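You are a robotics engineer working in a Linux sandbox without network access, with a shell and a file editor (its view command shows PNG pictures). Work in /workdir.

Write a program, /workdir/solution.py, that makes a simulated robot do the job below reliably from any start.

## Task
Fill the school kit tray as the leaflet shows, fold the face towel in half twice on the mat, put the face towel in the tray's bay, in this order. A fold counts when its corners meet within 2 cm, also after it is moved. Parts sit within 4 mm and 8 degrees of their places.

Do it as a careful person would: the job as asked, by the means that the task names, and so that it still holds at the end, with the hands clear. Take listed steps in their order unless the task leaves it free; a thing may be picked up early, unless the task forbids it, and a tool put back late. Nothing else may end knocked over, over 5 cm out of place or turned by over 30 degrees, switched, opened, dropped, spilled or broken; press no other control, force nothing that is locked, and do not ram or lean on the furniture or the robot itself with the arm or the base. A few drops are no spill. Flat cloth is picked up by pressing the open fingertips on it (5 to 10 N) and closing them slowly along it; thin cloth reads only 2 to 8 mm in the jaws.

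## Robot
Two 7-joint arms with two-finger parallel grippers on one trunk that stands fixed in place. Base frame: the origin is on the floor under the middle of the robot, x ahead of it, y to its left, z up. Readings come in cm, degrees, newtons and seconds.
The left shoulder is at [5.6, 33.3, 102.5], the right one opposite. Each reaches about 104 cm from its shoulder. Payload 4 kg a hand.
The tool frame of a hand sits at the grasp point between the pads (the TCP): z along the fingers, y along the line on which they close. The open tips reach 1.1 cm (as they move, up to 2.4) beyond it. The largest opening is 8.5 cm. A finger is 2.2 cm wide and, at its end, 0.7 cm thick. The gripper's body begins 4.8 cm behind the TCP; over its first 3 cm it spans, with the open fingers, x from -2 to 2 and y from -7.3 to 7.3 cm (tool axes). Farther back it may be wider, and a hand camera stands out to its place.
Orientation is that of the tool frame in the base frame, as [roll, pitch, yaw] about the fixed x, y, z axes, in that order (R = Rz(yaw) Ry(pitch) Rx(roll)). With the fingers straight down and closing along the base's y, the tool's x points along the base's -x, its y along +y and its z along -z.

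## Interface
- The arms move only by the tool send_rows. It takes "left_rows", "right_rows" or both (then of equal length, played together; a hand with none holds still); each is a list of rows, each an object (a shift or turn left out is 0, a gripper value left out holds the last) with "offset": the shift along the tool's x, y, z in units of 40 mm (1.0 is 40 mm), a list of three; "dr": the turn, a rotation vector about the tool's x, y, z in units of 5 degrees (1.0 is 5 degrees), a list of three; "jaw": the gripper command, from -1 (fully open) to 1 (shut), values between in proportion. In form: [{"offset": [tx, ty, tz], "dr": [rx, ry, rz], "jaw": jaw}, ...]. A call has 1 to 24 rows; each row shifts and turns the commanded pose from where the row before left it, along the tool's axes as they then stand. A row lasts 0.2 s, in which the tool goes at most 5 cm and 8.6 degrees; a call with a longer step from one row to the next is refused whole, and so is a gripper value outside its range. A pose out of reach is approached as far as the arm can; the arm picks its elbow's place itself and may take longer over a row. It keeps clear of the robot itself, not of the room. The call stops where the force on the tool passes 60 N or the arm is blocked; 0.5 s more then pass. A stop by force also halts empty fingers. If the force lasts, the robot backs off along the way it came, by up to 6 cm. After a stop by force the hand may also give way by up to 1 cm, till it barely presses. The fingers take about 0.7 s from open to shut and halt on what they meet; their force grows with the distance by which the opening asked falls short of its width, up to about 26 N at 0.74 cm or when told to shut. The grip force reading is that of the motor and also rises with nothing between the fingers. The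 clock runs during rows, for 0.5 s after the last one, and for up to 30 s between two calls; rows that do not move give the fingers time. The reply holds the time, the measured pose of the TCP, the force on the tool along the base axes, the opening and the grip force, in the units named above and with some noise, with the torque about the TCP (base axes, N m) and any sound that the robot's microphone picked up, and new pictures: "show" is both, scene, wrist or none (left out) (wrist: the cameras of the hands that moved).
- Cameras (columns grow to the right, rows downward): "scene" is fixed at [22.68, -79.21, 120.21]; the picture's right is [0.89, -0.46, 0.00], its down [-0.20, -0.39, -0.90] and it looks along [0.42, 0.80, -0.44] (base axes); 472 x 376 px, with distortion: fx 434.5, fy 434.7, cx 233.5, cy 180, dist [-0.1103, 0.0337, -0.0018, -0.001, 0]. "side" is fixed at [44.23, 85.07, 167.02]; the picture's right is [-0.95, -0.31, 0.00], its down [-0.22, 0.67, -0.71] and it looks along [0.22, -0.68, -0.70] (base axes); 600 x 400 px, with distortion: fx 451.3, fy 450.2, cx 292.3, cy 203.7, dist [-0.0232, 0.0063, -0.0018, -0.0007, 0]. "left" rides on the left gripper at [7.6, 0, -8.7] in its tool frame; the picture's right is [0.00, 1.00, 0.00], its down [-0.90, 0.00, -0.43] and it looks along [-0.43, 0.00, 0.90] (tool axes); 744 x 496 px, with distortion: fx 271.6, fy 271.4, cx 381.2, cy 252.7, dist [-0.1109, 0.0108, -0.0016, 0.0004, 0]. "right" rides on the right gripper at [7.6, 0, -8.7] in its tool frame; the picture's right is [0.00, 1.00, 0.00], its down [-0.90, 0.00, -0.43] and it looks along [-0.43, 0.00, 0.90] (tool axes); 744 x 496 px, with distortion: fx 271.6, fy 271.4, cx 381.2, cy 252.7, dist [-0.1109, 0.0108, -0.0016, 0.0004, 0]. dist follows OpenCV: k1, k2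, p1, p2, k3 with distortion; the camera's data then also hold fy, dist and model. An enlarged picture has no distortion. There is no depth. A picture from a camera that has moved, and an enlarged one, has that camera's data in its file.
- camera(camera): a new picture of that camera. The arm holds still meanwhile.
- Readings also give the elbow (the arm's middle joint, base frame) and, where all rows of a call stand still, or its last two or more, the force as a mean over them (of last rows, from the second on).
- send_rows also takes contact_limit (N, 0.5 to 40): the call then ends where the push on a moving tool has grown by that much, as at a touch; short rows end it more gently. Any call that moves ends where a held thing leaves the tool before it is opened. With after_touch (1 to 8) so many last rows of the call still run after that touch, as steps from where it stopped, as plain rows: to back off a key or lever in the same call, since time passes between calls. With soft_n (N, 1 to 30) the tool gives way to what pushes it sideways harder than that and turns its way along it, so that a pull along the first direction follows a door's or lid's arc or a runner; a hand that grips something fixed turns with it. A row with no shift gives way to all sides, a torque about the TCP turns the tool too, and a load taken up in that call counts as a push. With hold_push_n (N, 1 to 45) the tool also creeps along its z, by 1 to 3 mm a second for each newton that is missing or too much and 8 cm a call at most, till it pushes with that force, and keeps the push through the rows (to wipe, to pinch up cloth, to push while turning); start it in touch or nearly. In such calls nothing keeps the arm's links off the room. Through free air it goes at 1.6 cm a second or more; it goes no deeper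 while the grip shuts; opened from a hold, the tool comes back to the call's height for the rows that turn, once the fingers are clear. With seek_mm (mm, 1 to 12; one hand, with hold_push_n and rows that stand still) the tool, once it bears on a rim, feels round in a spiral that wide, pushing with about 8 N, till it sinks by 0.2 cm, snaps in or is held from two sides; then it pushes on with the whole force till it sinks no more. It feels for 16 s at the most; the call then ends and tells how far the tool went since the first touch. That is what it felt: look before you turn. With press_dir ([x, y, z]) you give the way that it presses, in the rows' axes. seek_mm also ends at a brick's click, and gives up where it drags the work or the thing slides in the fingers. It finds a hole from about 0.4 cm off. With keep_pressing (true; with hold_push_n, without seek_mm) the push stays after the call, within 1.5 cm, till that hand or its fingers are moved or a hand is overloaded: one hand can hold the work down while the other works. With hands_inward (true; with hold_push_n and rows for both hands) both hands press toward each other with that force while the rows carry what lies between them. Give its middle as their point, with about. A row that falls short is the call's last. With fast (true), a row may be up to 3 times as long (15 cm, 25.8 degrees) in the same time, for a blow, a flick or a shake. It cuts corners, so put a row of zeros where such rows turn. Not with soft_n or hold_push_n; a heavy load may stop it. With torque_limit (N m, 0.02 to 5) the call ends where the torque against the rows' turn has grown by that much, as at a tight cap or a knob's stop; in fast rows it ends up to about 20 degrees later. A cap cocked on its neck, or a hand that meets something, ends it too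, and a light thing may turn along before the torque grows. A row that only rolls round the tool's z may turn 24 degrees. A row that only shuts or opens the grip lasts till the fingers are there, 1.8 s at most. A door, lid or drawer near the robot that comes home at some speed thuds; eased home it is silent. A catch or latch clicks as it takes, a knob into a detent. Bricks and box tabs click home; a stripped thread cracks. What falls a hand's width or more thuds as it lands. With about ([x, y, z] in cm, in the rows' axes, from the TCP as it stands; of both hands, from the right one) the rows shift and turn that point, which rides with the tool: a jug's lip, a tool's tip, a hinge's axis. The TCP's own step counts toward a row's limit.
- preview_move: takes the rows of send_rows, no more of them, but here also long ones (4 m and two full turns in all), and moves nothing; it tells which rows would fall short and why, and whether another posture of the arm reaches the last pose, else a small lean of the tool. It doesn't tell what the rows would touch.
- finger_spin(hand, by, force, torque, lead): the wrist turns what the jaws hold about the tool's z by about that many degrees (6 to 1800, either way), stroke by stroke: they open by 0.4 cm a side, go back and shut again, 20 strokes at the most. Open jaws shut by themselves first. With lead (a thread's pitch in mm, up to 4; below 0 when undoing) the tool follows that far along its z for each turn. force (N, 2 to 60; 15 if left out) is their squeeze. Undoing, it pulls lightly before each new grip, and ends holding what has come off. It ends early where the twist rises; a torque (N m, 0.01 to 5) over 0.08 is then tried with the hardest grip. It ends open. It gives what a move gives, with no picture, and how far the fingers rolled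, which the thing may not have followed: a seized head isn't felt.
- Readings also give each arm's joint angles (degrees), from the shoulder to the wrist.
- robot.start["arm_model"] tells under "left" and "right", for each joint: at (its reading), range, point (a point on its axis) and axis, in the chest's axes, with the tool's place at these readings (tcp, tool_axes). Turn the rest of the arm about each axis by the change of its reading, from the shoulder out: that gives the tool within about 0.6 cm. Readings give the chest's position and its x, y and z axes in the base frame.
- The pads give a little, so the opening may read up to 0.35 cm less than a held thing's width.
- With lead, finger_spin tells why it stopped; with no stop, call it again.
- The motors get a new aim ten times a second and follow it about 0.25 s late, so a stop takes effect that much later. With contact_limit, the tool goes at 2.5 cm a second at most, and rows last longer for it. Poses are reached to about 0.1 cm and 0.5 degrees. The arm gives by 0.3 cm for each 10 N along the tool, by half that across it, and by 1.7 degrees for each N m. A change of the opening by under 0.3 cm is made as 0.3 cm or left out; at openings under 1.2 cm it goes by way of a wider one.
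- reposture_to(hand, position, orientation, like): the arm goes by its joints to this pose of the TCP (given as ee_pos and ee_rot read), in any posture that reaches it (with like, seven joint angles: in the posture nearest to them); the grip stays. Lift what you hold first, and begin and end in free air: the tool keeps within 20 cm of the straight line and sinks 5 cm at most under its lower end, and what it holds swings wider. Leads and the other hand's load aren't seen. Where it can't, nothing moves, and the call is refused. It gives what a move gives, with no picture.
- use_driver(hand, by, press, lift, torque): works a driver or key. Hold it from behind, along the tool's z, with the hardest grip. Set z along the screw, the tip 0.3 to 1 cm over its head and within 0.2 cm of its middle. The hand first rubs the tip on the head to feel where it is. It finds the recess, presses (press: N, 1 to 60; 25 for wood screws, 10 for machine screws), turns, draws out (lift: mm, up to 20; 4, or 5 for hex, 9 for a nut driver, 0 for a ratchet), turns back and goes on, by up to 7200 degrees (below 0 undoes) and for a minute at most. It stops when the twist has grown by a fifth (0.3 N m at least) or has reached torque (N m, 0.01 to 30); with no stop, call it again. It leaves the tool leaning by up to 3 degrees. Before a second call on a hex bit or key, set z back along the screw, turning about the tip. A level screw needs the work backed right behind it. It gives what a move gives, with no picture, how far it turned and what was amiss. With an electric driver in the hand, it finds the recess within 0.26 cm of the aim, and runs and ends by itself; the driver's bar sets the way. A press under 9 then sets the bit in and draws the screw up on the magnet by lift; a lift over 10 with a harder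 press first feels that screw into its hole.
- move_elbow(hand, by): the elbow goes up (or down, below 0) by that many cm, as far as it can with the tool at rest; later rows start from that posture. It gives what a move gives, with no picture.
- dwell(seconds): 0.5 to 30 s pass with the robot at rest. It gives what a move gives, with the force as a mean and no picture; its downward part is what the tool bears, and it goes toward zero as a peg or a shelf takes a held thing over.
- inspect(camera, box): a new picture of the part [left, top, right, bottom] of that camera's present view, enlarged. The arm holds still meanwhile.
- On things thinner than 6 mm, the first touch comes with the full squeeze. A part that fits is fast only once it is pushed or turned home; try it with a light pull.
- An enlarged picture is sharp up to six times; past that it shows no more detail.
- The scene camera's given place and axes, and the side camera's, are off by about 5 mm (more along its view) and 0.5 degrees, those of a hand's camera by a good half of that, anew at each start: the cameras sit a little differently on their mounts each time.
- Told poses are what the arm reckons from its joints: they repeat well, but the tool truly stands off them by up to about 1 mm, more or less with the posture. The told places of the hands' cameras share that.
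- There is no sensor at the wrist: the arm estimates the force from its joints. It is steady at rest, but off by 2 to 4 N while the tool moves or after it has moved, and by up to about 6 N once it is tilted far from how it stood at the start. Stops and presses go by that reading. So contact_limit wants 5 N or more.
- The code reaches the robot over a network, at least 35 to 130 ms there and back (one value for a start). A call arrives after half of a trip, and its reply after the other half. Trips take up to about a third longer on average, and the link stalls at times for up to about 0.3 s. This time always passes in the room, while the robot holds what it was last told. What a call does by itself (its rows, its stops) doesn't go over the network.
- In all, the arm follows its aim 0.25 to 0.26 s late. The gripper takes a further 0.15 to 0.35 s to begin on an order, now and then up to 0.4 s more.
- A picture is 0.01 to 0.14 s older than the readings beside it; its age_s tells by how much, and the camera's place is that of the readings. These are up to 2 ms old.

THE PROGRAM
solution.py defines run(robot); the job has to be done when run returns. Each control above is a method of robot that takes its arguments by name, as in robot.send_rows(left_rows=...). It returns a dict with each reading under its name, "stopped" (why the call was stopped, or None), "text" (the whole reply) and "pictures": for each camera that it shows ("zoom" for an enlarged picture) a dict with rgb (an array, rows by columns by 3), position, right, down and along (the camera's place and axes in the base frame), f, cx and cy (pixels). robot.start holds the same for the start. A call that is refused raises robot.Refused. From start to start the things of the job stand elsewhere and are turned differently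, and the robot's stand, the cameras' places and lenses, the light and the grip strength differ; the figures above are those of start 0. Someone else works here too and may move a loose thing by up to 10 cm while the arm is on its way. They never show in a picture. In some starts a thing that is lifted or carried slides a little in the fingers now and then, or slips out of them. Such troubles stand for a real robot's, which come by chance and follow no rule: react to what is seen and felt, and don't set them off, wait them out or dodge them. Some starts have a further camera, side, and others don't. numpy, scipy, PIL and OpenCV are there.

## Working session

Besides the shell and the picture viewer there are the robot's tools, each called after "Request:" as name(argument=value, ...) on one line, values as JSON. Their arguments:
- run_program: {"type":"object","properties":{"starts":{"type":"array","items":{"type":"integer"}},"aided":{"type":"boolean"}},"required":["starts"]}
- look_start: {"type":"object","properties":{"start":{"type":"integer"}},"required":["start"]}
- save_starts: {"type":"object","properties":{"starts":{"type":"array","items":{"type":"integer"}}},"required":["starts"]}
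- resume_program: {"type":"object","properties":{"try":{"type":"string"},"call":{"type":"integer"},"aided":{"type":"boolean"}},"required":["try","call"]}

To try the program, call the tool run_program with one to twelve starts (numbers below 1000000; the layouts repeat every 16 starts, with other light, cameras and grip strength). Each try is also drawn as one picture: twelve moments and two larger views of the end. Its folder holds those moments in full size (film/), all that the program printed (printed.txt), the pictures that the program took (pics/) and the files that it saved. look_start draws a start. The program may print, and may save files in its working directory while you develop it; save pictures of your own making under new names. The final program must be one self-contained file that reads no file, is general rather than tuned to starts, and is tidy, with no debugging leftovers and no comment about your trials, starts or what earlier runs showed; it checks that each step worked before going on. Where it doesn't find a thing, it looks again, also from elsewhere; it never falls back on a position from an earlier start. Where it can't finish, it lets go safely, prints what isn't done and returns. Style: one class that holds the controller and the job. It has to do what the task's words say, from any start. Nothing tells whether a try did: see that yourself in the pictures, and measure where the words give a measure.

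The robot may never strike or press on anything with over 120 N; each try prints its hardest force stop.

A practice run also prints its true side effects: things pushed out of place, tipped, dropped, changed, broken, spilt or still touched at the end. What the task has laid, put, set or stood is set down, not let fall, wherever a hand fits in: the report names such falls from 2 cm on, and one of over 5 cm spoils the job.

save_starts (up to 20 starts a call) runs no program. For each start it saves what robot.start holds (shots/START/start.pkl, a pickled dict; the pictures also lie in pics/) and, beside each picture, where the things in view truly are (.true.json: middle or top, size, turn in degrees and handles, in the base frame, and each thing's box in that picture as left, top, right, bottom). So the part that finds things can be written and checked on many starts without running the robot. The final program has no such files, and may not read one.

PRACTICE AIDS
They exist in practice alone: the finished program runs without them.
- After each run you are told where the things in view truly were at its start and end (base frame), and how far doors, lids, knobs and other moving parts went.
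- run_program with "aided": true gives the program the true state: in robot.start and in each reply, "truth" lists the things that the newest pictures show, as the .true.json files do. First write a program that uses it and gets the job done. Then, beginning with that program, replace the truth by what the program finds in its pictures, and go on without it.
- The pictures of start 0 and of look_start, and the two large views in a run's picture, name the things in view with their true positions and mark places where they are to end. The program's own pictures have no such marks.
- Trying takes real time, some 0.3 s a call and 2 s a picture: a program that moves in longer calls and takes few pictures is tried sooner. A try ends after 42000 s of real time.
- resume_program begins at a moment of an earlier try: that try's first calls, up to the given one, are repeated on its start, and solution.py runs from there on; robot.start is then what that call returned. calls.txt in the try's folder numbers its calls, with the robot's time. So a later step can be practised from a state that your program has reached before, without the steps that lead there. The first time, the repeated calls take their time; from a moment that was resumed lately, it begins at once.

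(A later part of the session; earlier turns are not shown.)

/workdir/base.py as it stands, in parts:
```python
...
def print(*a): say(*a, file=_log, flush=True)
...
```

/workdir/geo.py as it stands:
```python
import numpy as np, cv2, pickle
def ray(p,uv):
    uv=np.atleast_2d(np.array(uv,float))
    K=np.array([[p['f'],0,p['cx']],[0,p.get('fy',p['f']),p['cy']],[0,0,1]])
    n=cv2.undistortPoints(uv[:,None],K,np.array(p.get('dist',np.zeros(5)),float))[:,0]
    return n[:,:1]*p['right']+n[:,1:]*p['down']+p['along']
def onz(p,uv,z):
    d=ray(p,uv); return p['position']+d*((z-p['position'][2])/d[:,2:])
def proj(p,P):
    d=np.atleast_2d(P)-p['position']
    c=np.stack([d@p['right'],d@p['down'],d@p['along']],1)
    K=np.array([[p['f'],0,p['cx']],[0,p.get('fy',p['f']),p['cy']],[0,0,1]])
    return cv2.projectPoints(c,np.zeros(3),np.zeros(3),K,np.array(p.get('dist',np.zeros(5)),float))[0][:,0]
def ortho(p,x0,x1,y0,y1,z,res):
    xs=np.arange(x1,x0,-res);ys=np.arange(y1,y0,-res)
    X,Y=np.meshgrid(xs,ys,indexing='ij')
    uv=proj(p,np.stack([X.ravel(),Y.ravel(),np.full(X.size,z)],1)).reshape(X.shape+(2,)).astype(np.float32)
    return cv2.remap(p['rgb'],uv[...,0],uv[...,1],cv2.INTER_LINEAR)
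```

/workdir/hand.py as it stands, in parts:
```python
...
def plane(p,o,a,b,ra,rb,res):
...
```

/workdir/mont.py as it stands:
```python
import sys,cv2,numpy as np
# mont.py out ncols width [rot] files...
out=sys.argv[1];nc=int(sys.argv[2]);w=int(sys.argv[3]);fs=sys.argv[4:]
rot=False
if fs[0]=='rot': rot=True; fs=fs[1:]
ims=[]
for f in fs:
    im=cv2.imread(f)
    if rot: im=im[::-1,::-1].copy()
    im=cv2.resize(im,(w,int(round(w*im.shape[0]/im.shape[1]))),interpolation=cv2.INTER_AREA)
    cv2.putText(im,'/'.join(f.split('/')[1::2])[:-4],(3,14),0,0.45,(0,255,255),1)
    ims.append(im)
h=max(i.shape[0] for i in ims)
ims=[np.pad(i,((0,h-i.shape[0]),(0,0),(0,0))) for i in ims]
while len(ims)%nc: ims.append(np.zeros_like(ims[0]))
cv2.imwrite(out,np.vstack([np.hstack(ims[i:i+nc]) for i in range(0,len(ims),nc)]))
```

```bash
cd /workdir; cat > lay.py <<'E'
import json,glob,pickle,numpy as np
def load(s):
    d=pickle.load(open(f'shots/{s}/start.pkl','rb'));T={}
    for f in glob.glob(f'shots/{s}/pics/*.true.json'):
        for t in json.load(open(f))['things']: T[t['name']]=t
    return d,T
NAMES=['yellow squared notebook','eraser','highlighter','crayon box','pencil tube','glue stick']
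if __name__=='__main__':
  for s in range(16):
    d,T=load(s)
    b=T.get("tray's bay"); m=T.get('mat')
    print(s,'mat',m and m['top'][:2],'bay',b and (b['top'][:2],b['yaw']),' '.join('%s(%.0f,%.0f,%d)'%(n[:2],*T[n]['centre'][:2],T[n]['yaw']) if n in T else n[:2]+'?' for n in NAMES), 'L',np.round(d['left_ee_pos']).astype(int),'R',np.round(d['right_ee_pos']).astype(int), d['chest position'])
E
python lay.py; ls shots/0/pics; cat shots/0/pics/*side.true.json | head -c 1500; ls runs/002_start0 runs/002_start0/pics runs/003_start0/pics runs/004_start0/pics runs/007_start1/pics
```

```text
0 mat [71.6, 0.5] bay ([65.6, -31.0], -90.0) ye(75,22,-58) er(68,23,-79) hi(61,25,-78) cr(63,44,84) pe(59,19,-161) gl(66,35,-83) L [ 38  68 101] R [ 42 -19 108] [-0.01, -0.0, 102.47]
1 mat [71.6, -4.5] bay ([65.6, -36.0], -90.0) ye(76,18,-102) er(66,31,-125) hi(67,36,-115) cr(76,34,-37) pe(63,19,-68) gl(70,29,-91) L [ 40  66 102] R [ 44 -13 107] [-0.01, 0.01, 102.48]
2 mat [57.4, 43.9] bay ([75.4, 17.4], -45.0) ye(52,69,-42) er(28,68,-66) hi(30,62,-19) cr(33,72,179) pe(36,52,-53) gl(26,58,-82) L [ 17  66 106] R [ 38   0 108] [0.01, -0.01, 102.47]
3 mat [71.6, -4.5] bay ([65.6, -36.0], -90.0) ye(85,20,-121) er(76,23,-97) hi(55,26,-110) cr(66,23,-142) pe(65,15,-20) gl(67,31,-101) L [ 50  22 106] R [ 41 -21 108] [-0.0, -0.01, 102.5]
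4 mat [71.6, 5.5] bay ([65.6, -26.0], -90.0) ye(74,36,-117) er(62,44,-84) hi(68,47,-79) cr(76,26,145) pe(64,34,-138) gl(66,40,-79) L [ 52  29 104] R [ 53 -12 101] [0.01, 0.01, 102.48]
5 mat [71.6, 10.5] bay ([65.6, -21.0], -90.0) ye(70,36,-109) er(62,46,-98) hi(70,49,-86) cr(75,49,-162) pe(60,54,66) gl(66,45,-92) L [ 32  72 102] R [ 53 -14  99] [0.01, -0.0, 102.47]
6 mat [57.3, 43.9] bay ([75.4, 17.4], -45.0) ye(40,58,-25) er(37,71,-19) hi(27,67,-57) cr(53,69,141) pe(19,75,155) gl(28,59,-82) L [ 21  78 100] R [ 37   3 101] [-0.02, -0.02, 102.46]
7 mat [57.3, 43.9] bay ([75.4, 17.4], -45.0) ye(46,68,-8) er(30,75,-47) hi(26,71,-47) cr(37,51,96) pe(33,62,-121) gl(24,54,-35) L [ 21  78 103] R [ 37   4 104] [-0.0, -0.01, 102.47]
8 mat [71.6, 0.5] bay ([65.6, -31.0], -90.0) ye(72,23,-82) er(78,32,-125) hi(61,33,-94) cr(64,21,142) pe(58,46,17) gl(64,27,-89) L [ 48  25 107] R [ 42 -18 108] [0.0, 0.01, 102.48]
9 mat [57.4, 43.9] bay ([75.4, 17.4], -45.0) ye(47,75,-84) er(26,66,-77) hi(22,62,-50) cr(29,72,-64) pe(43,64,87) gl(35,59,-74) L [ 21  78 100] R [ 37   6 103] [0.0, 0.01, 102.47]
10 mat [71.6, -4.5] bay ([65.6, -36.0], -90.0) ye(77,20,-113) er(72,36,-119) hi(67,36,-79) cr(62,32,-85) pe(66,24,-22) gl(56,17,-90) L [ 40  66 101] R [ 48 -25 103] [-0.01, 0.02, 102.48]
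11 mat [71.6, 0.5] bay ([65.6, -31.0], -90.0) ye(71,24,-81) er(71,41,-68) hi(60,39,-55) cr(65,44,-84) pe(74,35,-160) gl(59,29,-101) L [ 45  30 104] R [ 53 -12 101] [-0.01, 0.0, 102.5]
12 mat [71.6, 0.5] bay ([65.6, -31.0], -90.0) ye(76,26,-115) er(63,37,-85) hi(62,30,-89) cr(67,23,68) pe(59,42,-66) gl(56,30,-64) L [ 42  18 108] R [ 43 -15 107] [-0.01, 0.0, 102.48]
13 mat [71.6, 5.5] bay ([65.6, -26.0], -90.0) ye(75,36,-59) er(64,35,-108) hi(71,48,-125) cr(60,52,126) pe(77,47,-54) gl(61,28,-107) L [ 35  70 103] R [ 52 -17  98] [0.0, 0.01, 102.49]
14 mat [71.6, 5.5] bay ([65.6, -26.0], -90.0) ye(79,33,-64) er(73,45,-72) hi(67,40,-84) cr(57,26,-162) pe(64,51,-29) gl(66,29,-67) L [ 28  60 105] R [ 44 -12 104] [-0.01, -0.01, 102.48]
15 mat [71.6, 0.5] bay ([65.6, -31.0], -90.0) ye(72,30,-86) er(56,23,-94) hi(67,27,-105) cr(64,21,-89) pe(73,40,-176) gl(62,30,-57) L [39 66 99] R [ 49 -23 103] [0.01, 0.0, 102.49]
000_left.json
000_left.png
000_left.true.json
000_right.json
000_right.png
000_right.true.json
000_scene.json
000_scene.png
000_scene.true.json
000_side.json
000_side.png
000_side.true.json
{"time_s": 0.0, "things": [{"name": "crayon box", "centre": [63.2, 43.5, 77.7], "size": [6.1, 2.3, 9.5], "yaw": 84.0, "tilt": 0, "foot_top_z": [73.0, 82.5], "box": [256, 328, 281, 378]}, {"name": "yellow squared notebook", "centre": [75.3, 21.7, 80.6], "size": [9.4, 14.6, 0.7], "yaw": -58.0, "tilt": 90, "foot_top_z": [73.3, 87.9], "box": [245, 220, 260, 286]}, {"name": "eraser", "centre": [67.9, 23.2, 75.8], "size": [2.2, 1.3, 5.6], "yaw": -79.0, "tilt": 0, "foot_top_z": [73.0, 78.6], "box": [276, 268, 283, 289]}, {"name": "pencil tube", "centre": [59.0, 19.3, 78.0], "size": [3.6, 3.6, 10.0], "yaw": -161.0, "tilt": 0, "foot_top_z": [73.0, 83.0], "box": [312, 251, 328, 287]}, {"name":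 "glue stick", "centre": [66.3, 35.3, 77.2], "size": [2.0, 2.0, 8.5], "yaw": -83.0, "tilt": 0, "foot_top_z": [73.0, 81.5], "box": [264, 304, 274, 331]}, {"name": "highlighter", "centre": [61.1, 25.2, 77.5], "size": [1.6, 1.6, 9.0], "yaw": -78.0, "tilt": 0, "foot_top_z": [73.0, 82.0], "box": [301, 274, 307, 302]}, {"name": "face towel", "centre": [72.7, -2.7, 73.3], "corners": [[85.9, 13.8, 73.6], [55.6, 11.4, 73.3], [58.6, -18.7, 73.4], [88.8, -16.3, 73.3]], "top_z": 73.6, "own_corners": [[55.6, 11.4, 73.3], [58.6, -18.7, 73.4], [88.8, -16.3, 73.3], [85.9, 13.8, 73.6]], "lies_open": 1.0, "box": [229, 170, 354, 261]}, {"name": "mat", "top": [71.6, 0.5, 73.0], "size": [36.0, 34.0], "yaw": -90.0}, {"name": "tray's bay", "top": [65.6, -31.0, 73.4], "size": [19.2, 19.2], "yaw": -90.0}, {"name": "tall rruns/002_start0:
calls.txt
film
film.png
leaf.pkl
leaf2.pkl
leafz.pkl
pics
printed.txt
solution.py
tray1.pkl
tray2.pkl
tray2z.pkl

runs/002_start0/pics:
000_left.json
000_left.png
000_right.json
000_right.png
000_scene.json
000_scene.png
000_side.json
000_side.png
001_zoom.json
001_zoom.png
003_right.json
003_right.png
004_zoom.json
004_zoom.png
006_right.json
006_right.png
009_right.json
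009_right.png
011_right.json
011_right.png
012_zoom.json
012_zoom.png

runs/003_start0/pics:
000_left.json
000_left.png
000_right.json
000_right.png
000_scene.json
000_scene.png
000_side.json
000_side.png
002_right.json
002_right.png
003_zoom.json
003_zoom.png
004_zoom.json
004_zoom.png
005_zoom.json
005_zoom.png
006_zoom.json
006_zoom.png
007_zoom.json
007_zoom.png
008_zoom.json
008_zoom.png
009_zoom.json
009_zoom.png
010_zoom.json
010_zoom.png
011_zoom.json
011_zoom.png
014_left.json
014_left.png
015_zoom.json
015_zoom.png
016_zoom.json
016_zoom.png
017_zoom.json
017_zoom.png
018_zoom.json
018_zoom.png
019_zoom.json
019_zoom.png
020_zoom.json
020_zoom.png
021_zoom.json
021_zoom.png
022_scene.json
022_scene.png
026_left.json
026_left.png
027_scene.json
027_scene.png

runs/004_start0/pics:
000_left.json
000_left.png
000_right.json
000_right.png
000_scene.json
000_scene.png
000_side.json
000_side.png
006_left.json
006_left.png
007_zoom.json
007_zoom.png

runs/007_start1/pics:
000_left.json
000_left.png
000_right.json
000_right.png
000_scene.json
000_scene.png
000_side.json
000_side.png
009_zoom.json
009_zoom.png
012_zoom.json
012_zoom.png
013_left.json
013_left.png
014_right.json
014_right.png
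017_zoom.json
017_zoom.png
022_zoom.json
022_zoom.png
023_left.json
023_left.png
024_right.json
024_right.png
```

```bash
cd /workdir; python mont.py v/m.png 2 744 runs/002_start0/pics/004_zoom.png runs/002_start0/pics/009_right.png runs/002_start0/pics/011_right.png runs/002_start0/pics/012_zoom.png runs/003_start0/pics/014_left.png runs/004_start0/pics/006_left.png; cat runs/002_start0/pics/012_zoom.json; cat runs/002_start0/printed.txt | tail -30
```

```text
{"position": [69.57, -29.44, 101.42], "right": [-0.0002, 1.0, -0.0031], "down": [0.8804, 0.0016, 0.4744], "along": [0.4744, -0.0026, -0.8804], "f": 823.1, "cx": 375.9, "cy": 353.5, "age_s": 0.102}right_joint angles: [35.5, 29.9, -5.8, 86.3, 85.2, 37.7, 79.1]
right_elbow: [23.31, -21.3, 139.0]
right joints allow a turn about the tool's z of: [360.0, -90.0]
chest position: [-0.02, -0.0, 102.47]
chest axes: [[1.0, 0.0, 0.0001], [0.0, 1.0, 0.0], [-0.0001, 0.0, 1.0]]
right to [ 72  -2 112] err [-0.03  0.09 -0.02] [ 0.  -0.1  0.1] F [0.4, 1.2, -0.6] w 8.52 t 4.2
right to [ 78 -31  92] err [-0.36  1.63  1.12] [-0.1 -2.8  0.1] F [0.2, 1.3, 0.5] w 8.52 t 8.6
right to [ 85 -31  92] err [-7.36  1.63  1.11] [ -0.09 -12.8    0.11] F [0.2, 1.2, 0.5] w 8.52 t 10.1
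time: 10.1
left_ee_pos: [37.82, 68.06, 100.9]
left_ee_rot: [-180.0, -0.1, -179.9]
left_contact_force: [0.0, 0.2, 0.6]
left_torque: [-0.06, 0.03, 0.04]
left_grip_width: 8.52
left_grip_force: 0.0
left_joint angles: [-49.3, 24.3, -2.2, 82.4, 1.0, 73.4, -133.0]
left_elbow: [16.8, 46.4, 140.9]
right_ee_pos: [77.64, -29.37, 93.11]
right_ee_rot: [-179.9, 2.8, -179.9]
right_contact_force: [0.2, 1.2, 0.5]
right_torque: [-0.18, -0.12, -0.07]
right_grip_width: 8.52
right_grip_force: 0.0
right_joint angles: [2.2, 73.1, -57.4, 3.1, 57.0, 102.5, 175.3]
right_elbow: [46.1, -32.29, 115.21]
right hand out of reach, approached as far as the arm can: row 1 (row 1: joint 4, 7 at its end (1 is at the shoulder); short by 3.8 cm and 6.0 degrees)
right joints allow a turn about the tool's z of: [350.0, 0.0]
chest position: [-0.01, -0.0, 102.47]
chest axes: [[1.0, 0.0, 0.0], [0.0, 1.0, 0.0], [0.0, 0.0, 1.0]]
right hand would fall short: row 1 (row 1: joint 4, 7 at its end (1 is at the shoulder); short by 19.9 cm and 0.0 degrees; no clear posture reaches the last pose from here)
```

View /workdir/v/m.png

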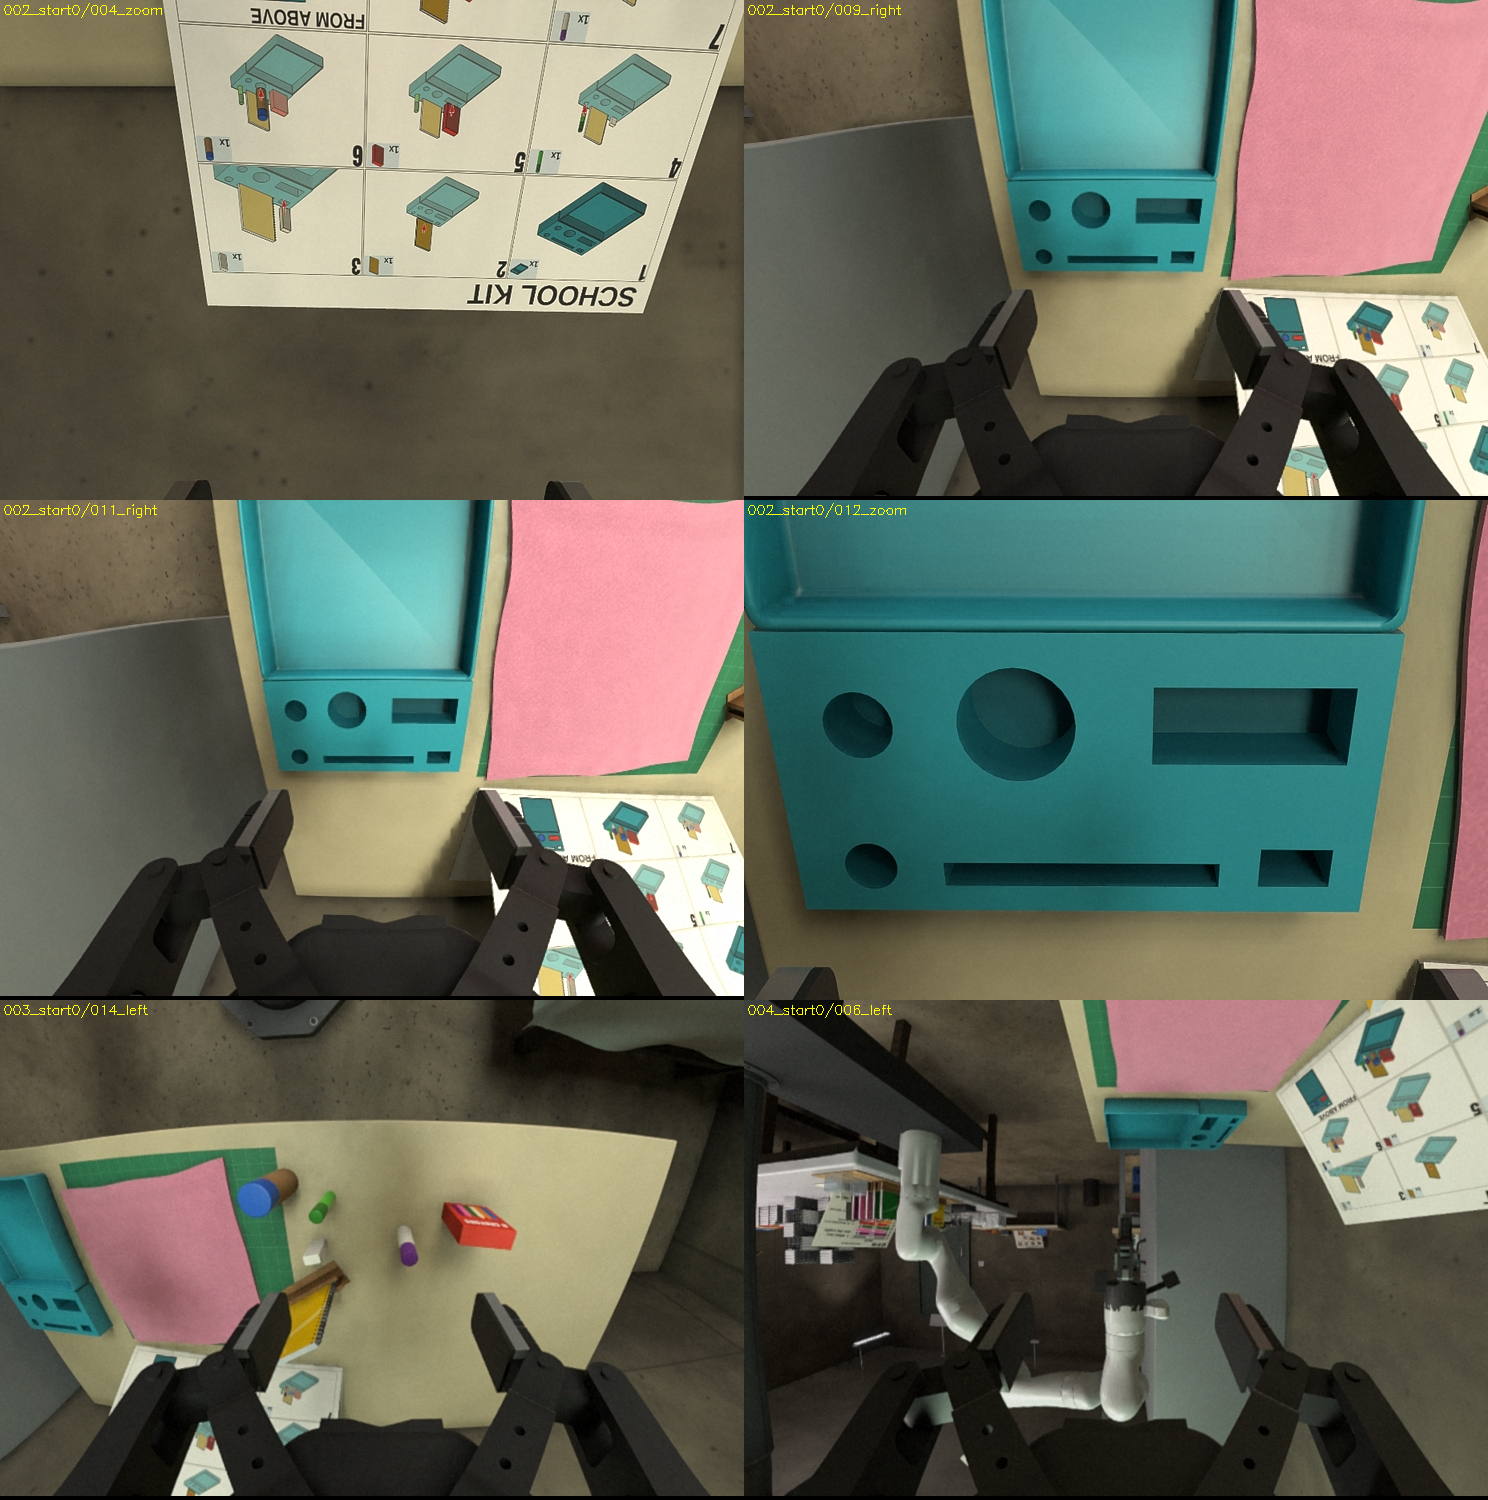

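```bash
cd /workdir; ls shots/*/pics/*side.png | wc -l; python mont.py v/m.png 3 600 $(for s in 1 2 3 5 6 7 9 13 14; do ls shots/$s/pics/000_side.png 2>/dev/null || ls shots/$s/pics/000_scene.png; done); df -h . | tail -1
```

```text
27
/dev/vda        252G  2.1G   80G   3% /
```

View /workdir/v/m.png

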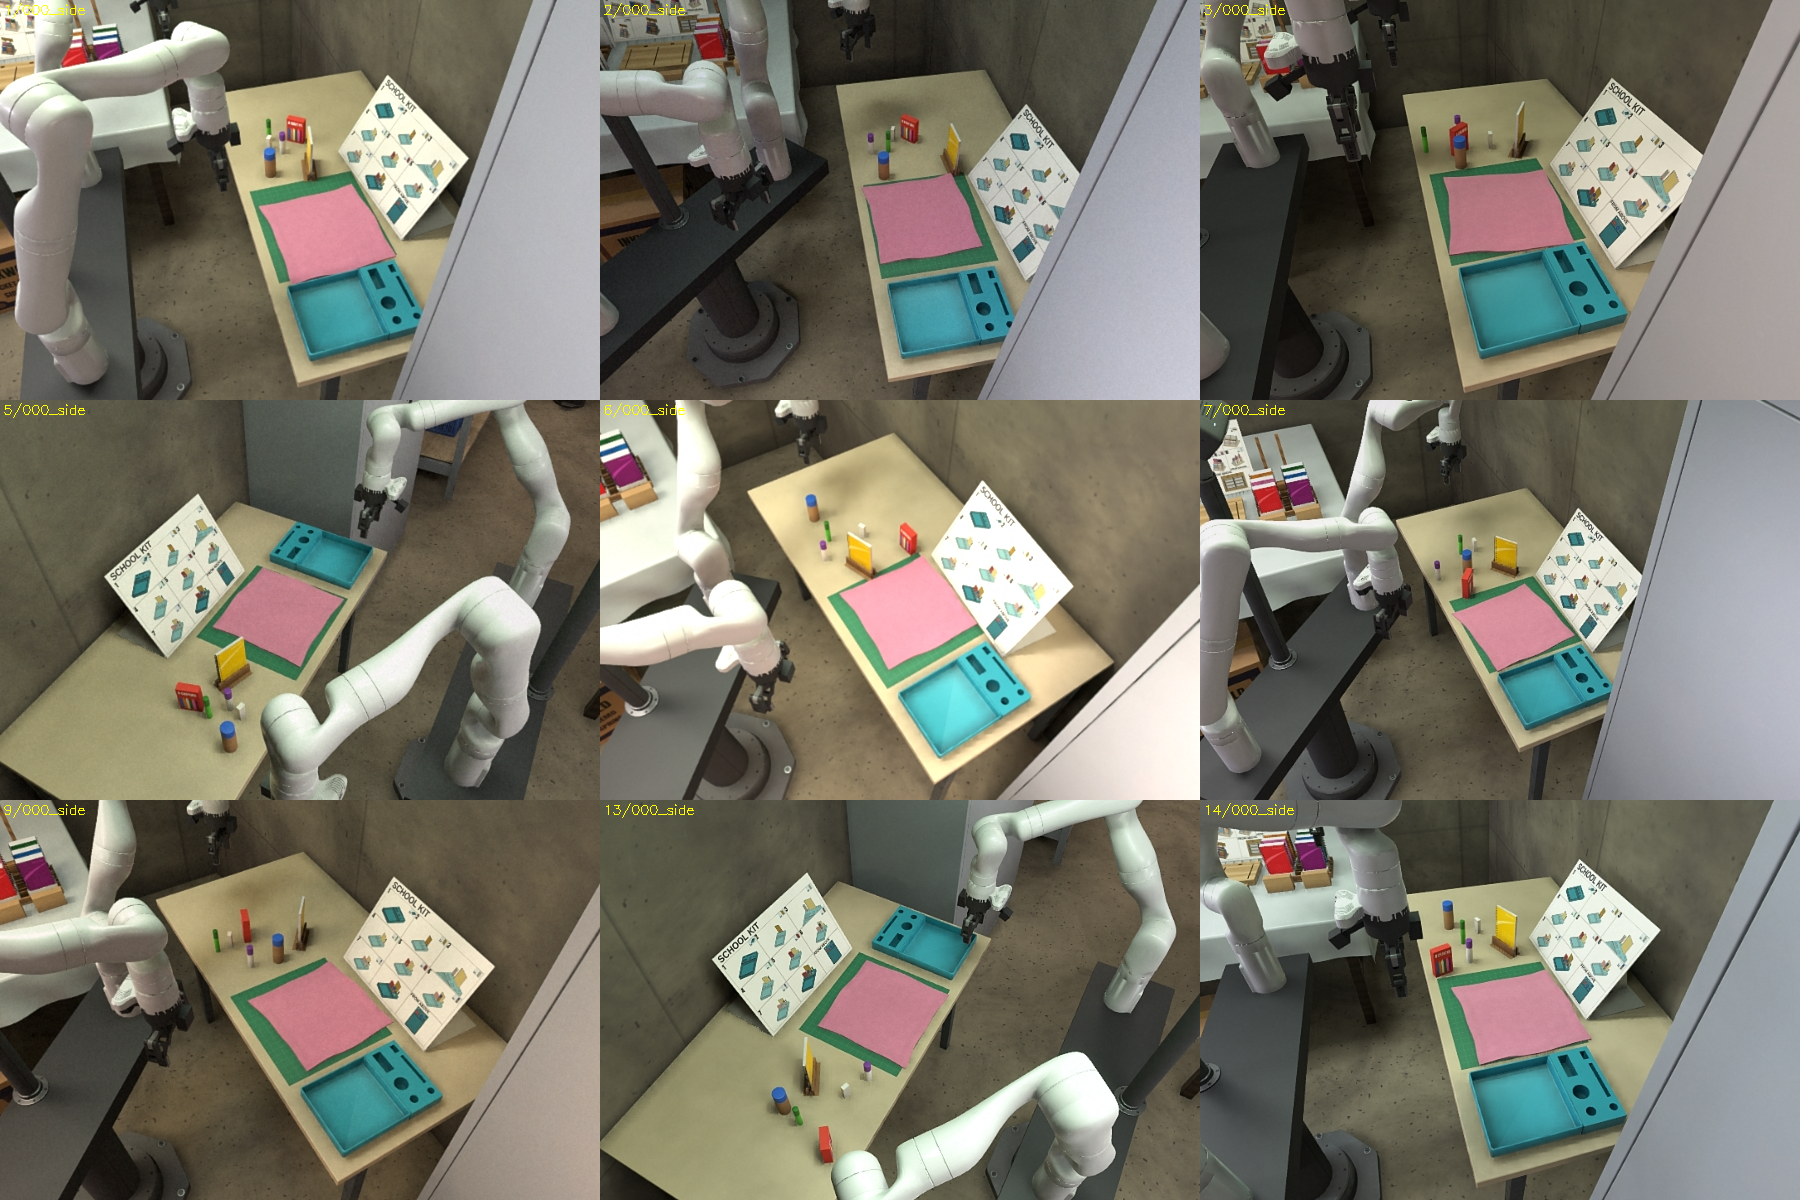

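```bash
cd /workdir; cat > t.py <<'E'
from geo import *; from lay import *
np.set_printoptions(precision=1,suppress=True)
def trayframe(T):
    b=T["tray's bay"]; a=np.radians(b['yaw']+90); u=np.array([np.cos(a),np.sin(a),0]); v=np.array([-u[1],u[0],0])
    return np.array(b['top'])*[1,1,0]+5*u,np.array([u,v,[0,0,1]]).T
def rays(s,uv):
    d,T=load(s); p=d['pictures']['side']; o,R=trayframe(T)
    return (p['position']-o)@R, ray(p,[uv])[0]@R
def tri(*obs,dim=3):
    A=np.zeros((dim,dim));b=np.zeros(dim)
    for s,uv in obs:
        o,d=rays(s,uv); o=o[:dim]; d=d[:dim]/np.linalg.norm(d[:dim]); M=np.eye(dim)-np.outer(d,d);A+=M;b+=M@o
    return np.linalg.solve(A,b)
print('leaflet top-left',tri((1,(388,75)),(5,(104,176)),(13,(112,158)),(6,(382,80))))
print('leaflet top-right',tri((1,(468,160)),(5,(198,94)),(13,(207,73)),(6,(473,186))))
print('leaflet bot-left',tri((1,(338,147)),(5,(165,256)),(13,(174,235)),(6,(331,154))))
print('leaflet bot-right',tri((1,(404,238)),(5,(244,167)),(13,(252,147)),(6,(410,252))))
print('cabinet edge',tri((1,(450,210)),(5,(356,70)),(13,(363,60)),(6,(500,300)),dim=2))
for s,uv in [(1,(297,385)),(5,(387,152)),(5,(237,103)),(1,(361,71)),(1,(227,92))]:
    o,d=rays(s,uv);print('table corner',o+d*(73-o[2])/d[2])
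E
python t.py
```

```text
leaflet top-left [36.6 54.8 97.6]
leaflet top-right [36.  11.8 97.3]
leaflet bot-left [21.5 55.3 71.6]
leaflet bot-right [21.9 11.8 71.7]
cabinet edge [ -1.2 -24.2]
table corner [-19.3 -15.4  73. ]
table corner [-19.  -14.3  73. ]
table corner [ 42.6 -13.8  73. ]
table corner [ 42.7 102.5  73. ]
table corner [-12.4 102.9  73. ]
```

```bash
mkdir -p /workdir/src; cd /workdir/src; cat > a_head.py <<'E'
"""Fills the school kit tray, folds the face towel twice and lays it in the tray's bay.

Lengths are in cm and angles in degrees, in the robot's base frame. The frame of the tray, and of
a part that sits in it, has x from the bay toward the sockets, y to the left and z up.
"""
import itertools
from collections import namedtuple

import cv2
import numpy as np
from scipy.spatial.transform import Rotation

X, Y, UP = np.eye(3)
HANDS = ('left', 'right')
SIDE = {'left': 1, 'right': -1}
OTHER = {'left': 'right', 'right': 'left'}
SHOULDER = {'left': np.array([6, 33, 102.5]), 'right': np.array([6, -33, 102.5])}
UPPER_ARM, FOREARM, WRIST = 42.1, 31.4, 30.95
TABLE = 73.0
CLEAR = TABLE + 17.5

TRAY_HEIGHT, BAY_FLOOR, SOCKET_FLOOR = 3.5, .4, .3
BAY = np.array([-5., 0, 0])

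Part = namedtuple('Part', 'name size round socket')
NOTEBOOK = Part('notebook', (.7, 9.4, 14.6), False, (13.5, 0))
ERASER = Part('eraser', (1.3, 2.2, 5.6), False, (13.2, 7.5))
HIGHLIGHTER = Part('highlighter', (1.6, 1.6, 9.), True, (13.2, -7.4))
CRAYONS = Part('crayon box', (2.3, 6.1, 9.5), False, (8., 5.6))
TUBE = Part('pencil tube', (3.6, 3.6, 10.), True, (8., -2.))
GLUE = Part('glue stick', (2., 2., 8.5), True, (8., -7.1))
LEAFLET_ORDER = (NOTEBOOK, ERASER, HIGHLIGHTER, CRAYONS, TUBE, GLUE)


class Pose(namedtuple('Pose', 'p R')):
    """A place and a rotation matrix; a @ b chains two poses."""

    def __matmul__(self, other):
        return Pose(self.p + self.R @ other.p, self.R @ other.R)

    def inverse(self):
        return Pose(-self.p @ self.R, self.R.T)

    def shifted(self, by):
        return Pose(self.p + by, self.R)

    def apply(self, points):
        return np.asarray(points, float) @ self.R.T + self.p

    def local(self, points):
        return (np.asarray(points, float) - self.p) @ self.R


# tool: the TCP in the part's frame; skew: by how much the jaws meet the part askew before they shut.
Grip = namedtuple('Grip', 'tool width lean skew')
# One hand's share of a part's way: it takes the part at `source` and brings it to `target`.
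Leg = namedtuple('Leg', 'hand grip source target')


def turn(axis, degrees):
    return Rotation.from_rotvec(np.radians(degrees) * np.asarray(axis, float)).as_matrix()


def rz(degrees):
    return turn(UP, degrees)


def place(x=0., y=0., z=0., yaw=0.):
    return Pose(np.array([x, y, z], float), rz(yaw))


def norm(v):
    return np.linalg.norm(v, axis=-1)


def unit(v):
    return v / np.maximum(norm(v), 1e-9)[..., None]


def flat(v):
    return unit(np.asarray(v, float) * [1, 1, 0])


def at(p, z):
    return np.array([p[0], p[1], z], float)


def heading(v):
    return np.degrees(np.arctan2(v[..., 1], v[..., 0]))


def wrap(angle, period=360.):
    return (angle + period / 2) % period - period / 2


def above(value, limit, scale):
    """A cost that grows with the square of the excess over a limit."""
    return (np.maximum(value - limit, 0) / scale) ** 2


def tool(azimuth, lean=0.):
    """Fingers down and leaning toward the azimuth, the camera on that side, the jaws closing across."""
    return rz(azimuth) @ turn(Y, -lean) @ np.diag([1., -1, -1])


def jaw(width):
    return float(np.clip(1 - width / 4.25, -1, 1))


def tip(width):
    """How far the fingertips stand beyond the TCP at an opening."""
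    return 2.4 - 5.715 * (1 - np.sqrt(1 - ((width / 2 - .52) / 5.715) ** 2))


def hand_boxes(width):
    """The hand at an opening, as boxes in the tool frame: (middles, half sizes)."""
    h, t = width / 2, tip(width)
    finger = [(-1.1, 1.1, h, h + .7, t - 3.75, t), (-1.1, 1.1, h, h + 1.3, t - 4.2, t - .65),
              (-1.95, 1.95, h + .2, h + 1.4, t - 5.7, t - 3.5), (-1.35, 1.35, h, h + 3.2, t - 5.7, t - 4.2)]
    reach = max(6.3, h + 3.2)
    body = [(-2, 2, -reach, reach, -10, t - 5.7), (-3.8, 3.8, -3.8, 3.8, -14, -10), (-5.5, -3.2, -1.5, 1.5, -11.9, -8.2),
            (6.6, 9.6, -1.5, 1.5, -11.4, -8.3), (3, 8, -1, 1, -13.5, -10), (3, 7.7, -4.6, 4.6, -16.7, -13.5),
            (-4.6, 4.6, -4.6, 4.6, -36, -14)]
    boxes = np.array(finger + [(a, b, -d, -c, e, f) for a, b, c, d, e, f in finger] + body).reshape(-1, 3, 2)
    return boxes.mean(2), np.diff(boxes)[..., 0] / 2


def box_points(low, high, spacing):
    """Points spread over the faces of a box."""
    axes = [np.linspace(a, b, int(np.ceil((b - a) / spacing)) + 1) for a, b in zip(low, high)]
    points = np.stack(np.meshgrid(*axes), -1).reshape(-1, 3)
    return points[((points == low) | (points == high)).any(1)]


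def hand_points(width, spacing):
    return np.vstack([box_points(m - s, m + s, spacing) for m, s in zip(*hand_boxes(width))])


def part_points(part, spacing=1.2):
    a, b, height = part.size
    points = box_points((-a / 2, -b / 2, 0), (a / 2, b / 2, height), spacing)
    if part.round:
        points[:, :2] *= np.minimum(1, a / 2 / np.maximum(norm(points[:, :2]), 1e-6))[:, None]
    return points


def hand_gap(hand_pose, width, points):
    """The least distance between the hand and some points; below zero where they meet."""
    local = hand_pose.local(points)
    local = local[(np.abs(local[:, :2]) < 13).all(1) & (local[:, 2] < 6)]
    if not len(local):
        return 3.
    middles, halves = hand_boxes(width)
    return min(3., (np.abs(local[:, None] - middles) - halves).max(2).min())


def wrist_offset(hand, pose):
    return pose.p - WRIST * pose.R[:, 2] - SHOULDER[hand]


def roll(hand, pose):
    """Roughly the last joint's angle: zero with the camera on the side away from the shoulder."""
    return -heading(flat(wrist_offset(hand, pose)) @ pose.R)


def strain(hand, pose):
    """How near a pose, and the 4 cm over it, come to the arm's limits; infinite beyond them."""
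    offset = wrist_offset(hand, pose)
    span = norm(offset)
    if not 28 < span < 72.4 or norm(offset + 4 * UP) > 72.9:
        return np.inf
    along = offset / span
    cosine = (FOREARM ** 2 + span ** 2 - UPPER_ARM ** 2) / (2 * FOREARM * span)
    forearm = cosine * along - np.sqrt(1 - cosine ** 2) * unit(UP - along[2] * along)
    bend, twist = np.degrees(np.arccos(forearm @ pose.R[:, 2])), abs(roll(hand, pose))
    if bend > 110 or twist > 150:
        return np.inf
    return above(span, 66, 3) + above(-span, -36, 3) + above(bend, 90, 10) + above(twist, 80, 35)


class Failed(Exception):
    """A step did not work."""

E
cat > d_plan.py <<'E'

    # ------------------------------------------------------------------ choosing grips

    def seat(self, part, tray=None):
        return (tray or self.tray) @ place(*part.socket, SOCKET_FLOOR)

    def obstacles(self, tray, places, without):
        """What a hand has to keep clear of, as (points, wanted gap) for each thing."""
        rim = box_points((-15, -10, 0), (5, 10, TRAY_HEIGHT), 1.)
        rim = rim[(rim[:, 2] == TRAY_HEIGHT) & (np.abs(rim[:, :2] - BAY[:2]).max(1) > 9.5)]
        block = box_points((5, -10, TRAY_HEIGHT), (15, 10, TRAY_HEIGHT), 1.)
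        leaflet = box_points((0, 11, 0), (0, 56, 29), 2.5) @ turn(Y, 30).T + 21.5 * X
        cabinet = box_points((-2, -40, 0), (30, -24, 50), 3.)
        things = [(tray.apply(rim), .8), (tray.apply(block), .3), (self.bench.apply(leaflet), 2.), (self.bench.apply(cabinet), 3.)]
        if self.stand is not None:
            things.append((self.stand.apply(box_points((-2.2, -5.3, 0), (2.2, 5.3, 3.3), 1.)), 1.2))
        return things + [(pose.apply(part_points(part)), 1.2) for part, pose in places.items() if part is not without]

    @staticmethod
    def grips(part):
        """The ways to hold an upright part by its upper end."""
        found = []
        deep = 1.9 if part is ERASER else 3.2
        sides = (0,) if part.round else (90, 270) if part is NOTEBOOK else (0, 90, 180, 270)
        for azimuth, lean in itertools.product(sides, (-45, -30, -15, 0, 10, 20, 27, 35, 42, 50, 60)):
            width, R = part.size[azimuth % 180 == 0], tool(azimuth, lean)
            ends = (part.size[2] - deep + 1.1 * abs(R[2, 0])) * UP + 1.2 * R[:, 2] * [1, 1, 0]
            for aside, skew in itertools.product((-2.9, 0, 2.9), (0, -1, 1)) if part is NOTEBOOK else [(0, 0)]:
                if aside * R[1, 2] <= 0 and (aside or abs(lean) < 30):
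                    found.append(Grip(Pose(ends + aside * Y - tip(width) * R[:, 2], R), width, lean, skew))
        return found

    @staticmethod
    def taking_pose(source, grip):
        """Where the hand goes to take a part; a skew grip leans toward one face to gain reach."""
        pose = source @ grip.tool
        toward = grip.skew * np.sign(grip.tool.R[1, 2])
        return Pose(pose.p, source.R @ rz(7 * toward) @ turn(Y, -3 * grip.skew) @ grip.tool.R) if grip.skew else pose

    @staticmethod
    def opening(grip, taking):
        return min(8.5, grip.width + (2.2 if taking else .9))

    def grip_cost(self, hand, grip, where, things, taking):
        """How awkward and how tight it is for a hand to take or leave a part at a pose."""
        pose = self.taking_pose(where, grip) if taking else where @ grip.tool
        cost, width = strain(hand, pose), self.opening(grip, taking)
        if cost == np.inf:
            return cost
        middles, halves = hand_boxes(width)
        if (pose.apply(middles)[:, 2] - halves @ np.abs(pose.R[2])).min() < TABLE + .1:
            return np.inf
        for points, wanted in things:
            gap = hand_gap(pose, width, points)
            cost += 8 * above(-gap, -wanted, wanted) + 100 * (gap < .15)
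        return cost

    @staticmethod
    def alike(part, pose):
        """The poses in which a part looks and fits the same."""
        turns = range(0, 360, 15) if part.round else (0, 180) if part is CRAYONS else (0,)
        return [pose @ place(yaw=angle) for angle in turns]

    def best_ends(self, part, grips, pose, things, taking):
        """For each hand and grip, the cheapest of a part's like poses: {(hand, grip number): (cost, pose)}."""
        found = {}
        for hand, (i, grip) in itertools.product(HANDS, enumerate(grips)):
            cost, where = min(((self.grip_cost(hand, grip, where, things, taking), where) for where in self.alike(part, pose)),
                              key=lambda option: option[0])
            if cost < np.inf:
                found[hand, i] = cost, where
        return found

    def plan(self, part, tray, places):
        """The best way for a part to its socket, as (cost, legs): by one hand, or by way of the bay or a handover."""
        things = self.obstacles(tray, places, part)
        grips = self.grips(part)
        takes = self.best_ends(part, grips, places[part], things, True)
        leaves = self.best_ends(part, grips, self.seat(part, tray), things, False)
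        takes = {key: (cost + (grips[key[1]].lean / 40) ** 2 + 12 * abs(grips[key[1]].skew), where) for key, (cost, where) in takes.items()}
        leaves = {key: (cost + above(abs(grips[key[1]].lean - 8), 12, 10), where) for key, (cost, where) in leaves.items()}
        ways = [(takes[key][0] + leaves[key][0], [Leg(key[0], grips[key[1]], takes[key][1], leaves[key][1])])
                for key in takes if key in leaves]
        if not ways or min(cost for cost, _ in ways) > 7:
            takes = self.shortlist(takes, 8)
            leaves = self.shortlist({key: end for key, end in leaves.items() if not grips[key[1]].skew}, 8)
            ways += self.handovers(grips, takes, leaves) if part is NOTEBOOK else self.stopovers(part, tray, things, grips, takes, leaves)
        return min(ways, key=lambda way: way[0], default=(np.inf, []))

    @staticmethod
    def shortlist(ends, count):
        ranked = sorted(ends, key=lambda key: ends[key][0])
        return {key: ends[key] for hand in HANDS for key in [key for key in ranked if key[0] == hand][:count]}

    def stopovers(self, part, tray, things, grips, takes, leaves):
        """Ways on which the part is stood in the bay and taken up anew."""
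        ways = []
        for yaw in (0,) if part.round else range(0, 180 if part is CRAYONS else 360, 15):
            stop = tray @ place(-4, 1.5, BAY_FLOOR, yaw)
            halves = []
            for ends, taking in ((takes, False), (leaves, True)):
                options = [(cost + self.grip_cost(hand, grips[i], where, things, taking),
                            Leg(hand, grips[i], *((where, end) if taking else (end, where))))
                           for (hand, i), (cost, end) in ends.items() for where in self.alike(part, stop)]
                halves.append(min(options, key=lambda option: option[0], default=(np.inf, None)))
            ways.append((7 + halves[0][0] + halves[1][0], [halves[0][1], halves[1][1]]))
        return ways

    def handovers(self, grips, takes, leaves):
        """Ways on which the notebook goes from hand to hand in the air."""
        ways = []
        for (giver, i), (taker, j) in itertools.product(takes, leaves):
            if giver == taker or norm(grips[i].tool.p - grips[j].tool.p) < 4:
                continue
            first = grips[i].tool.apply(hand_points(grips[i].width, 2.5))
            gap = min(hand_gap(grips[j].tool.shifted(-back * grips[j].tool.R[:, 2]), 3.5, first) for back in (0, 3, 6))
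            if gap < 1:
                continue
            for yaw in range(0, 360, 15):
                meeting = place(52, 0, TABLE + 8, yaw)
                apart = meeting.R @ (grips[j].tool.R[:, 2] - grips[i].tool.R[:, 2]) @ Y * SIDE[giver]
                cost = strain(giver, meeting @ grips[i].tool) + strain(taker, meeting @ grips[j].tool) + above(-apart, -.8, .25)
                ways.append((7 + cost + takes[giver, i][0] + leaves[taker, j][0] + above(-gap, -2.5, 1),
                             [Leg(giver, grips[i], takes[giver, i][1], meeting), Leg(taker, grips[j], meeting, leaves[taker, j][1])]))
        return ways
E
cat > /workdir/tplan.py <<'E'
import sys,time
exec(open('src/a_head.py').read()+'class Job:\n'+open('src/d_plan.py').read())
from lay import load,NAMES
np.set_printoptions(precision=1,suppress=True)
pull=float(sys.argv[1])
for s in map(int,sys.argv[2:]):
    d,T=load(s); j=Job(); b=T["tray's bay"]; j.bench=place(*b['top'][:2],TABLE,b['yaw']+90)@place(5)
    j.tray=j.bench@place(-pull)
    places={p:place(*T[n]['centre'][:2],T[n]['foot_top_z'][0],T[n]['yaw']+90) for p,n in zip(LEAFLET_ORDER,NAMES)}
    j.stand=places[NOTEBOOK].shifted(-.3*UP); out=[];t0=time.time()
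    for p in LEAFLET_ORDER:
        c,legs=j.plan(p,j.tray,places)
        out.append('%s %.0f '%(p.name[:2],c)+'+'.join('%s%d/%d%s'%(l.hand[0].upper(),l.grip.lean,heading((l.target@l.grip.tool).R[:,1])+90,'s' if l.grip.skew else '') for l in legs if l))
        places[p]=j.seat(p)
    print(s,' | '.join(out),'%.0fs'%(time.time()-t0),flush=True)
E
cd /workdir; (python tplan.py 10 0 1 2 3 4 5 6 7 > /tmp/a.txt &  python tplan.py 10 8 9 10 11 12 13 14 15 > /tmp/b.txt; wait); cat /tmp/a.txt /tmp/b.txt
```

```text
0 no inf  | er 11 L27/-45+R-15/89 | hi 5 R20/45 | cr inf L0/0+R0/0 | pe 0 R20/45 | gl 8 L27/-45+R10/59 2s
1 no inf  | er 123 L27/-60+R-15/89 | hi 10 L27/-59+R10/59 | cr inf L10/89+R0/0 | pe 0 R20/45 | gl 10 L27/-59+R10/59 2s
2 no 1 L20/-45 | er 12 L20/255+L10/-45 | hi 122 L27/30 | cr 0 L10/45 | pe 2 L27/45 | gl 118 L20/14 1s
3 no 27 L60/-75s+R0/89 | er 12 L27/-59+R-15/89 | hi 3 R20/45 | cr 2 R27/270 | pe 0 R20/45 | gl 10 L27/-59+R10/59 1s
4 no 156 R50/89 | er 12 L27/0+R10/270 | hi 8 L20/-45+R10/75 | cr 5 L27/0 | pe 7 L20/-45+R20/45 | gl 8 L20/-45+R10/59 1s
5 no 30 R60/89+L60/270 | er 119 L27/0 | hi 8 L20/270+R10/75 | cr 5 L27/270 | pe 7 L27/-30 | gl 8 L20/270+R10/59 1s
6 no 0 L20/-45 | er 0 L20/-45 | hi 121 L27/30 | cr 0 L10/45 | pe 2 L27/45 | gl 117 L20/14 1s
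7 no 0 L20/-45 | er 7 L0/45+L20/-45 | hi 121 L27/30 | cr 1 L0/45 | pe 2 L27/45 | gl 119 L20/14 1s
8 no inf  | er 11 L27/-75+R10/270 | hi 8 L27/-45+R10/75 | cr 1 R27/0 | pe 8 L27/-45+R20/45 | gl 2 R27/59 2s
9 no 4 L20/-45 | er 7 L0/45+L20/-45 | hi 122 L27/30 | cr 0 L10/45 | pe 2 L27/45 | gl 117 L20/14 2s
10 no 15 L-45/104+R0/89 | er inf L0/0+R10/270 | hi 11 L27/-59+R10/59 | cr inf L0/0+R0/0 | pe 2 R27/45 | gl 0 R10/59 1s
11 no inf  | er 15 L20/-45+R-15/89 | hi 8 L27/-45+R10/75 | cr inf L0/0+R0/0 | pe 8 L27/-45+R20/45 | gl 1 R27/59 2s
12 no 12 L-45/104+R0/89 | er 11 L27/-75+R10/270 | hi 8 L27/-45+R10/75 | cr 4 R27/270 | pe 8 L27/-45+R20/45 | gl 1 R27/59 2s
13 no inf  | er 11 L20/-75+R10/270 | hi 8 L20/-45+R10/75 | cr 5 L27/0 | pe 7 L20/-45+R20/45 | gl 1 R27/59 1s
14 no 10 L-45/59+R20/89 | er 11 L20/-45+R10/270 | hi 8 L20/-45+R10/75 | cr 3 R27/270 | pe 7 L20/-45+R20/45 | gl 8 L20/-45+R10/59 1s
15 no inf  | er 10 R27/29+R10/270 | hi 9 L27/-45+R10/75 | cr 2 R27/0 | pe 8 L27/-45+R20/45 | gl 3 R27/59 1s
```

```bash
cd /workdir; cat > t.py <<'E'
exec(open('hand.py').read().split("L=lambda")[0])
L=lambda n:pickle.load(open(f'runs/005_start0/{n}.pkl','rb'))['pictures']['zoom']
o=np.array([60,-15,99.85]);ex=np.array([1.,0,0]);ez=np.array([0,0,1.])
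ims=[plane(L(n),o,ex,ez,(-8,8),(-4,12),0.033) for n in['front_%s'%j for j in (0,0.25,0.5)]]
o[2]=100
im2=[plane(L(n),o,ex,ez,(-12,12),(-4,20),0.033) for n in('side_open','front_open')]
a=np.hstack(ims);b=np.hstack(im2); w=min(a.shape[1],b.shape[1])
cv2.imwrite('v/m.png',np.vstack([a[:,:w],b[:,:w]]))
E
python t.py
```

```text
(no output)
```

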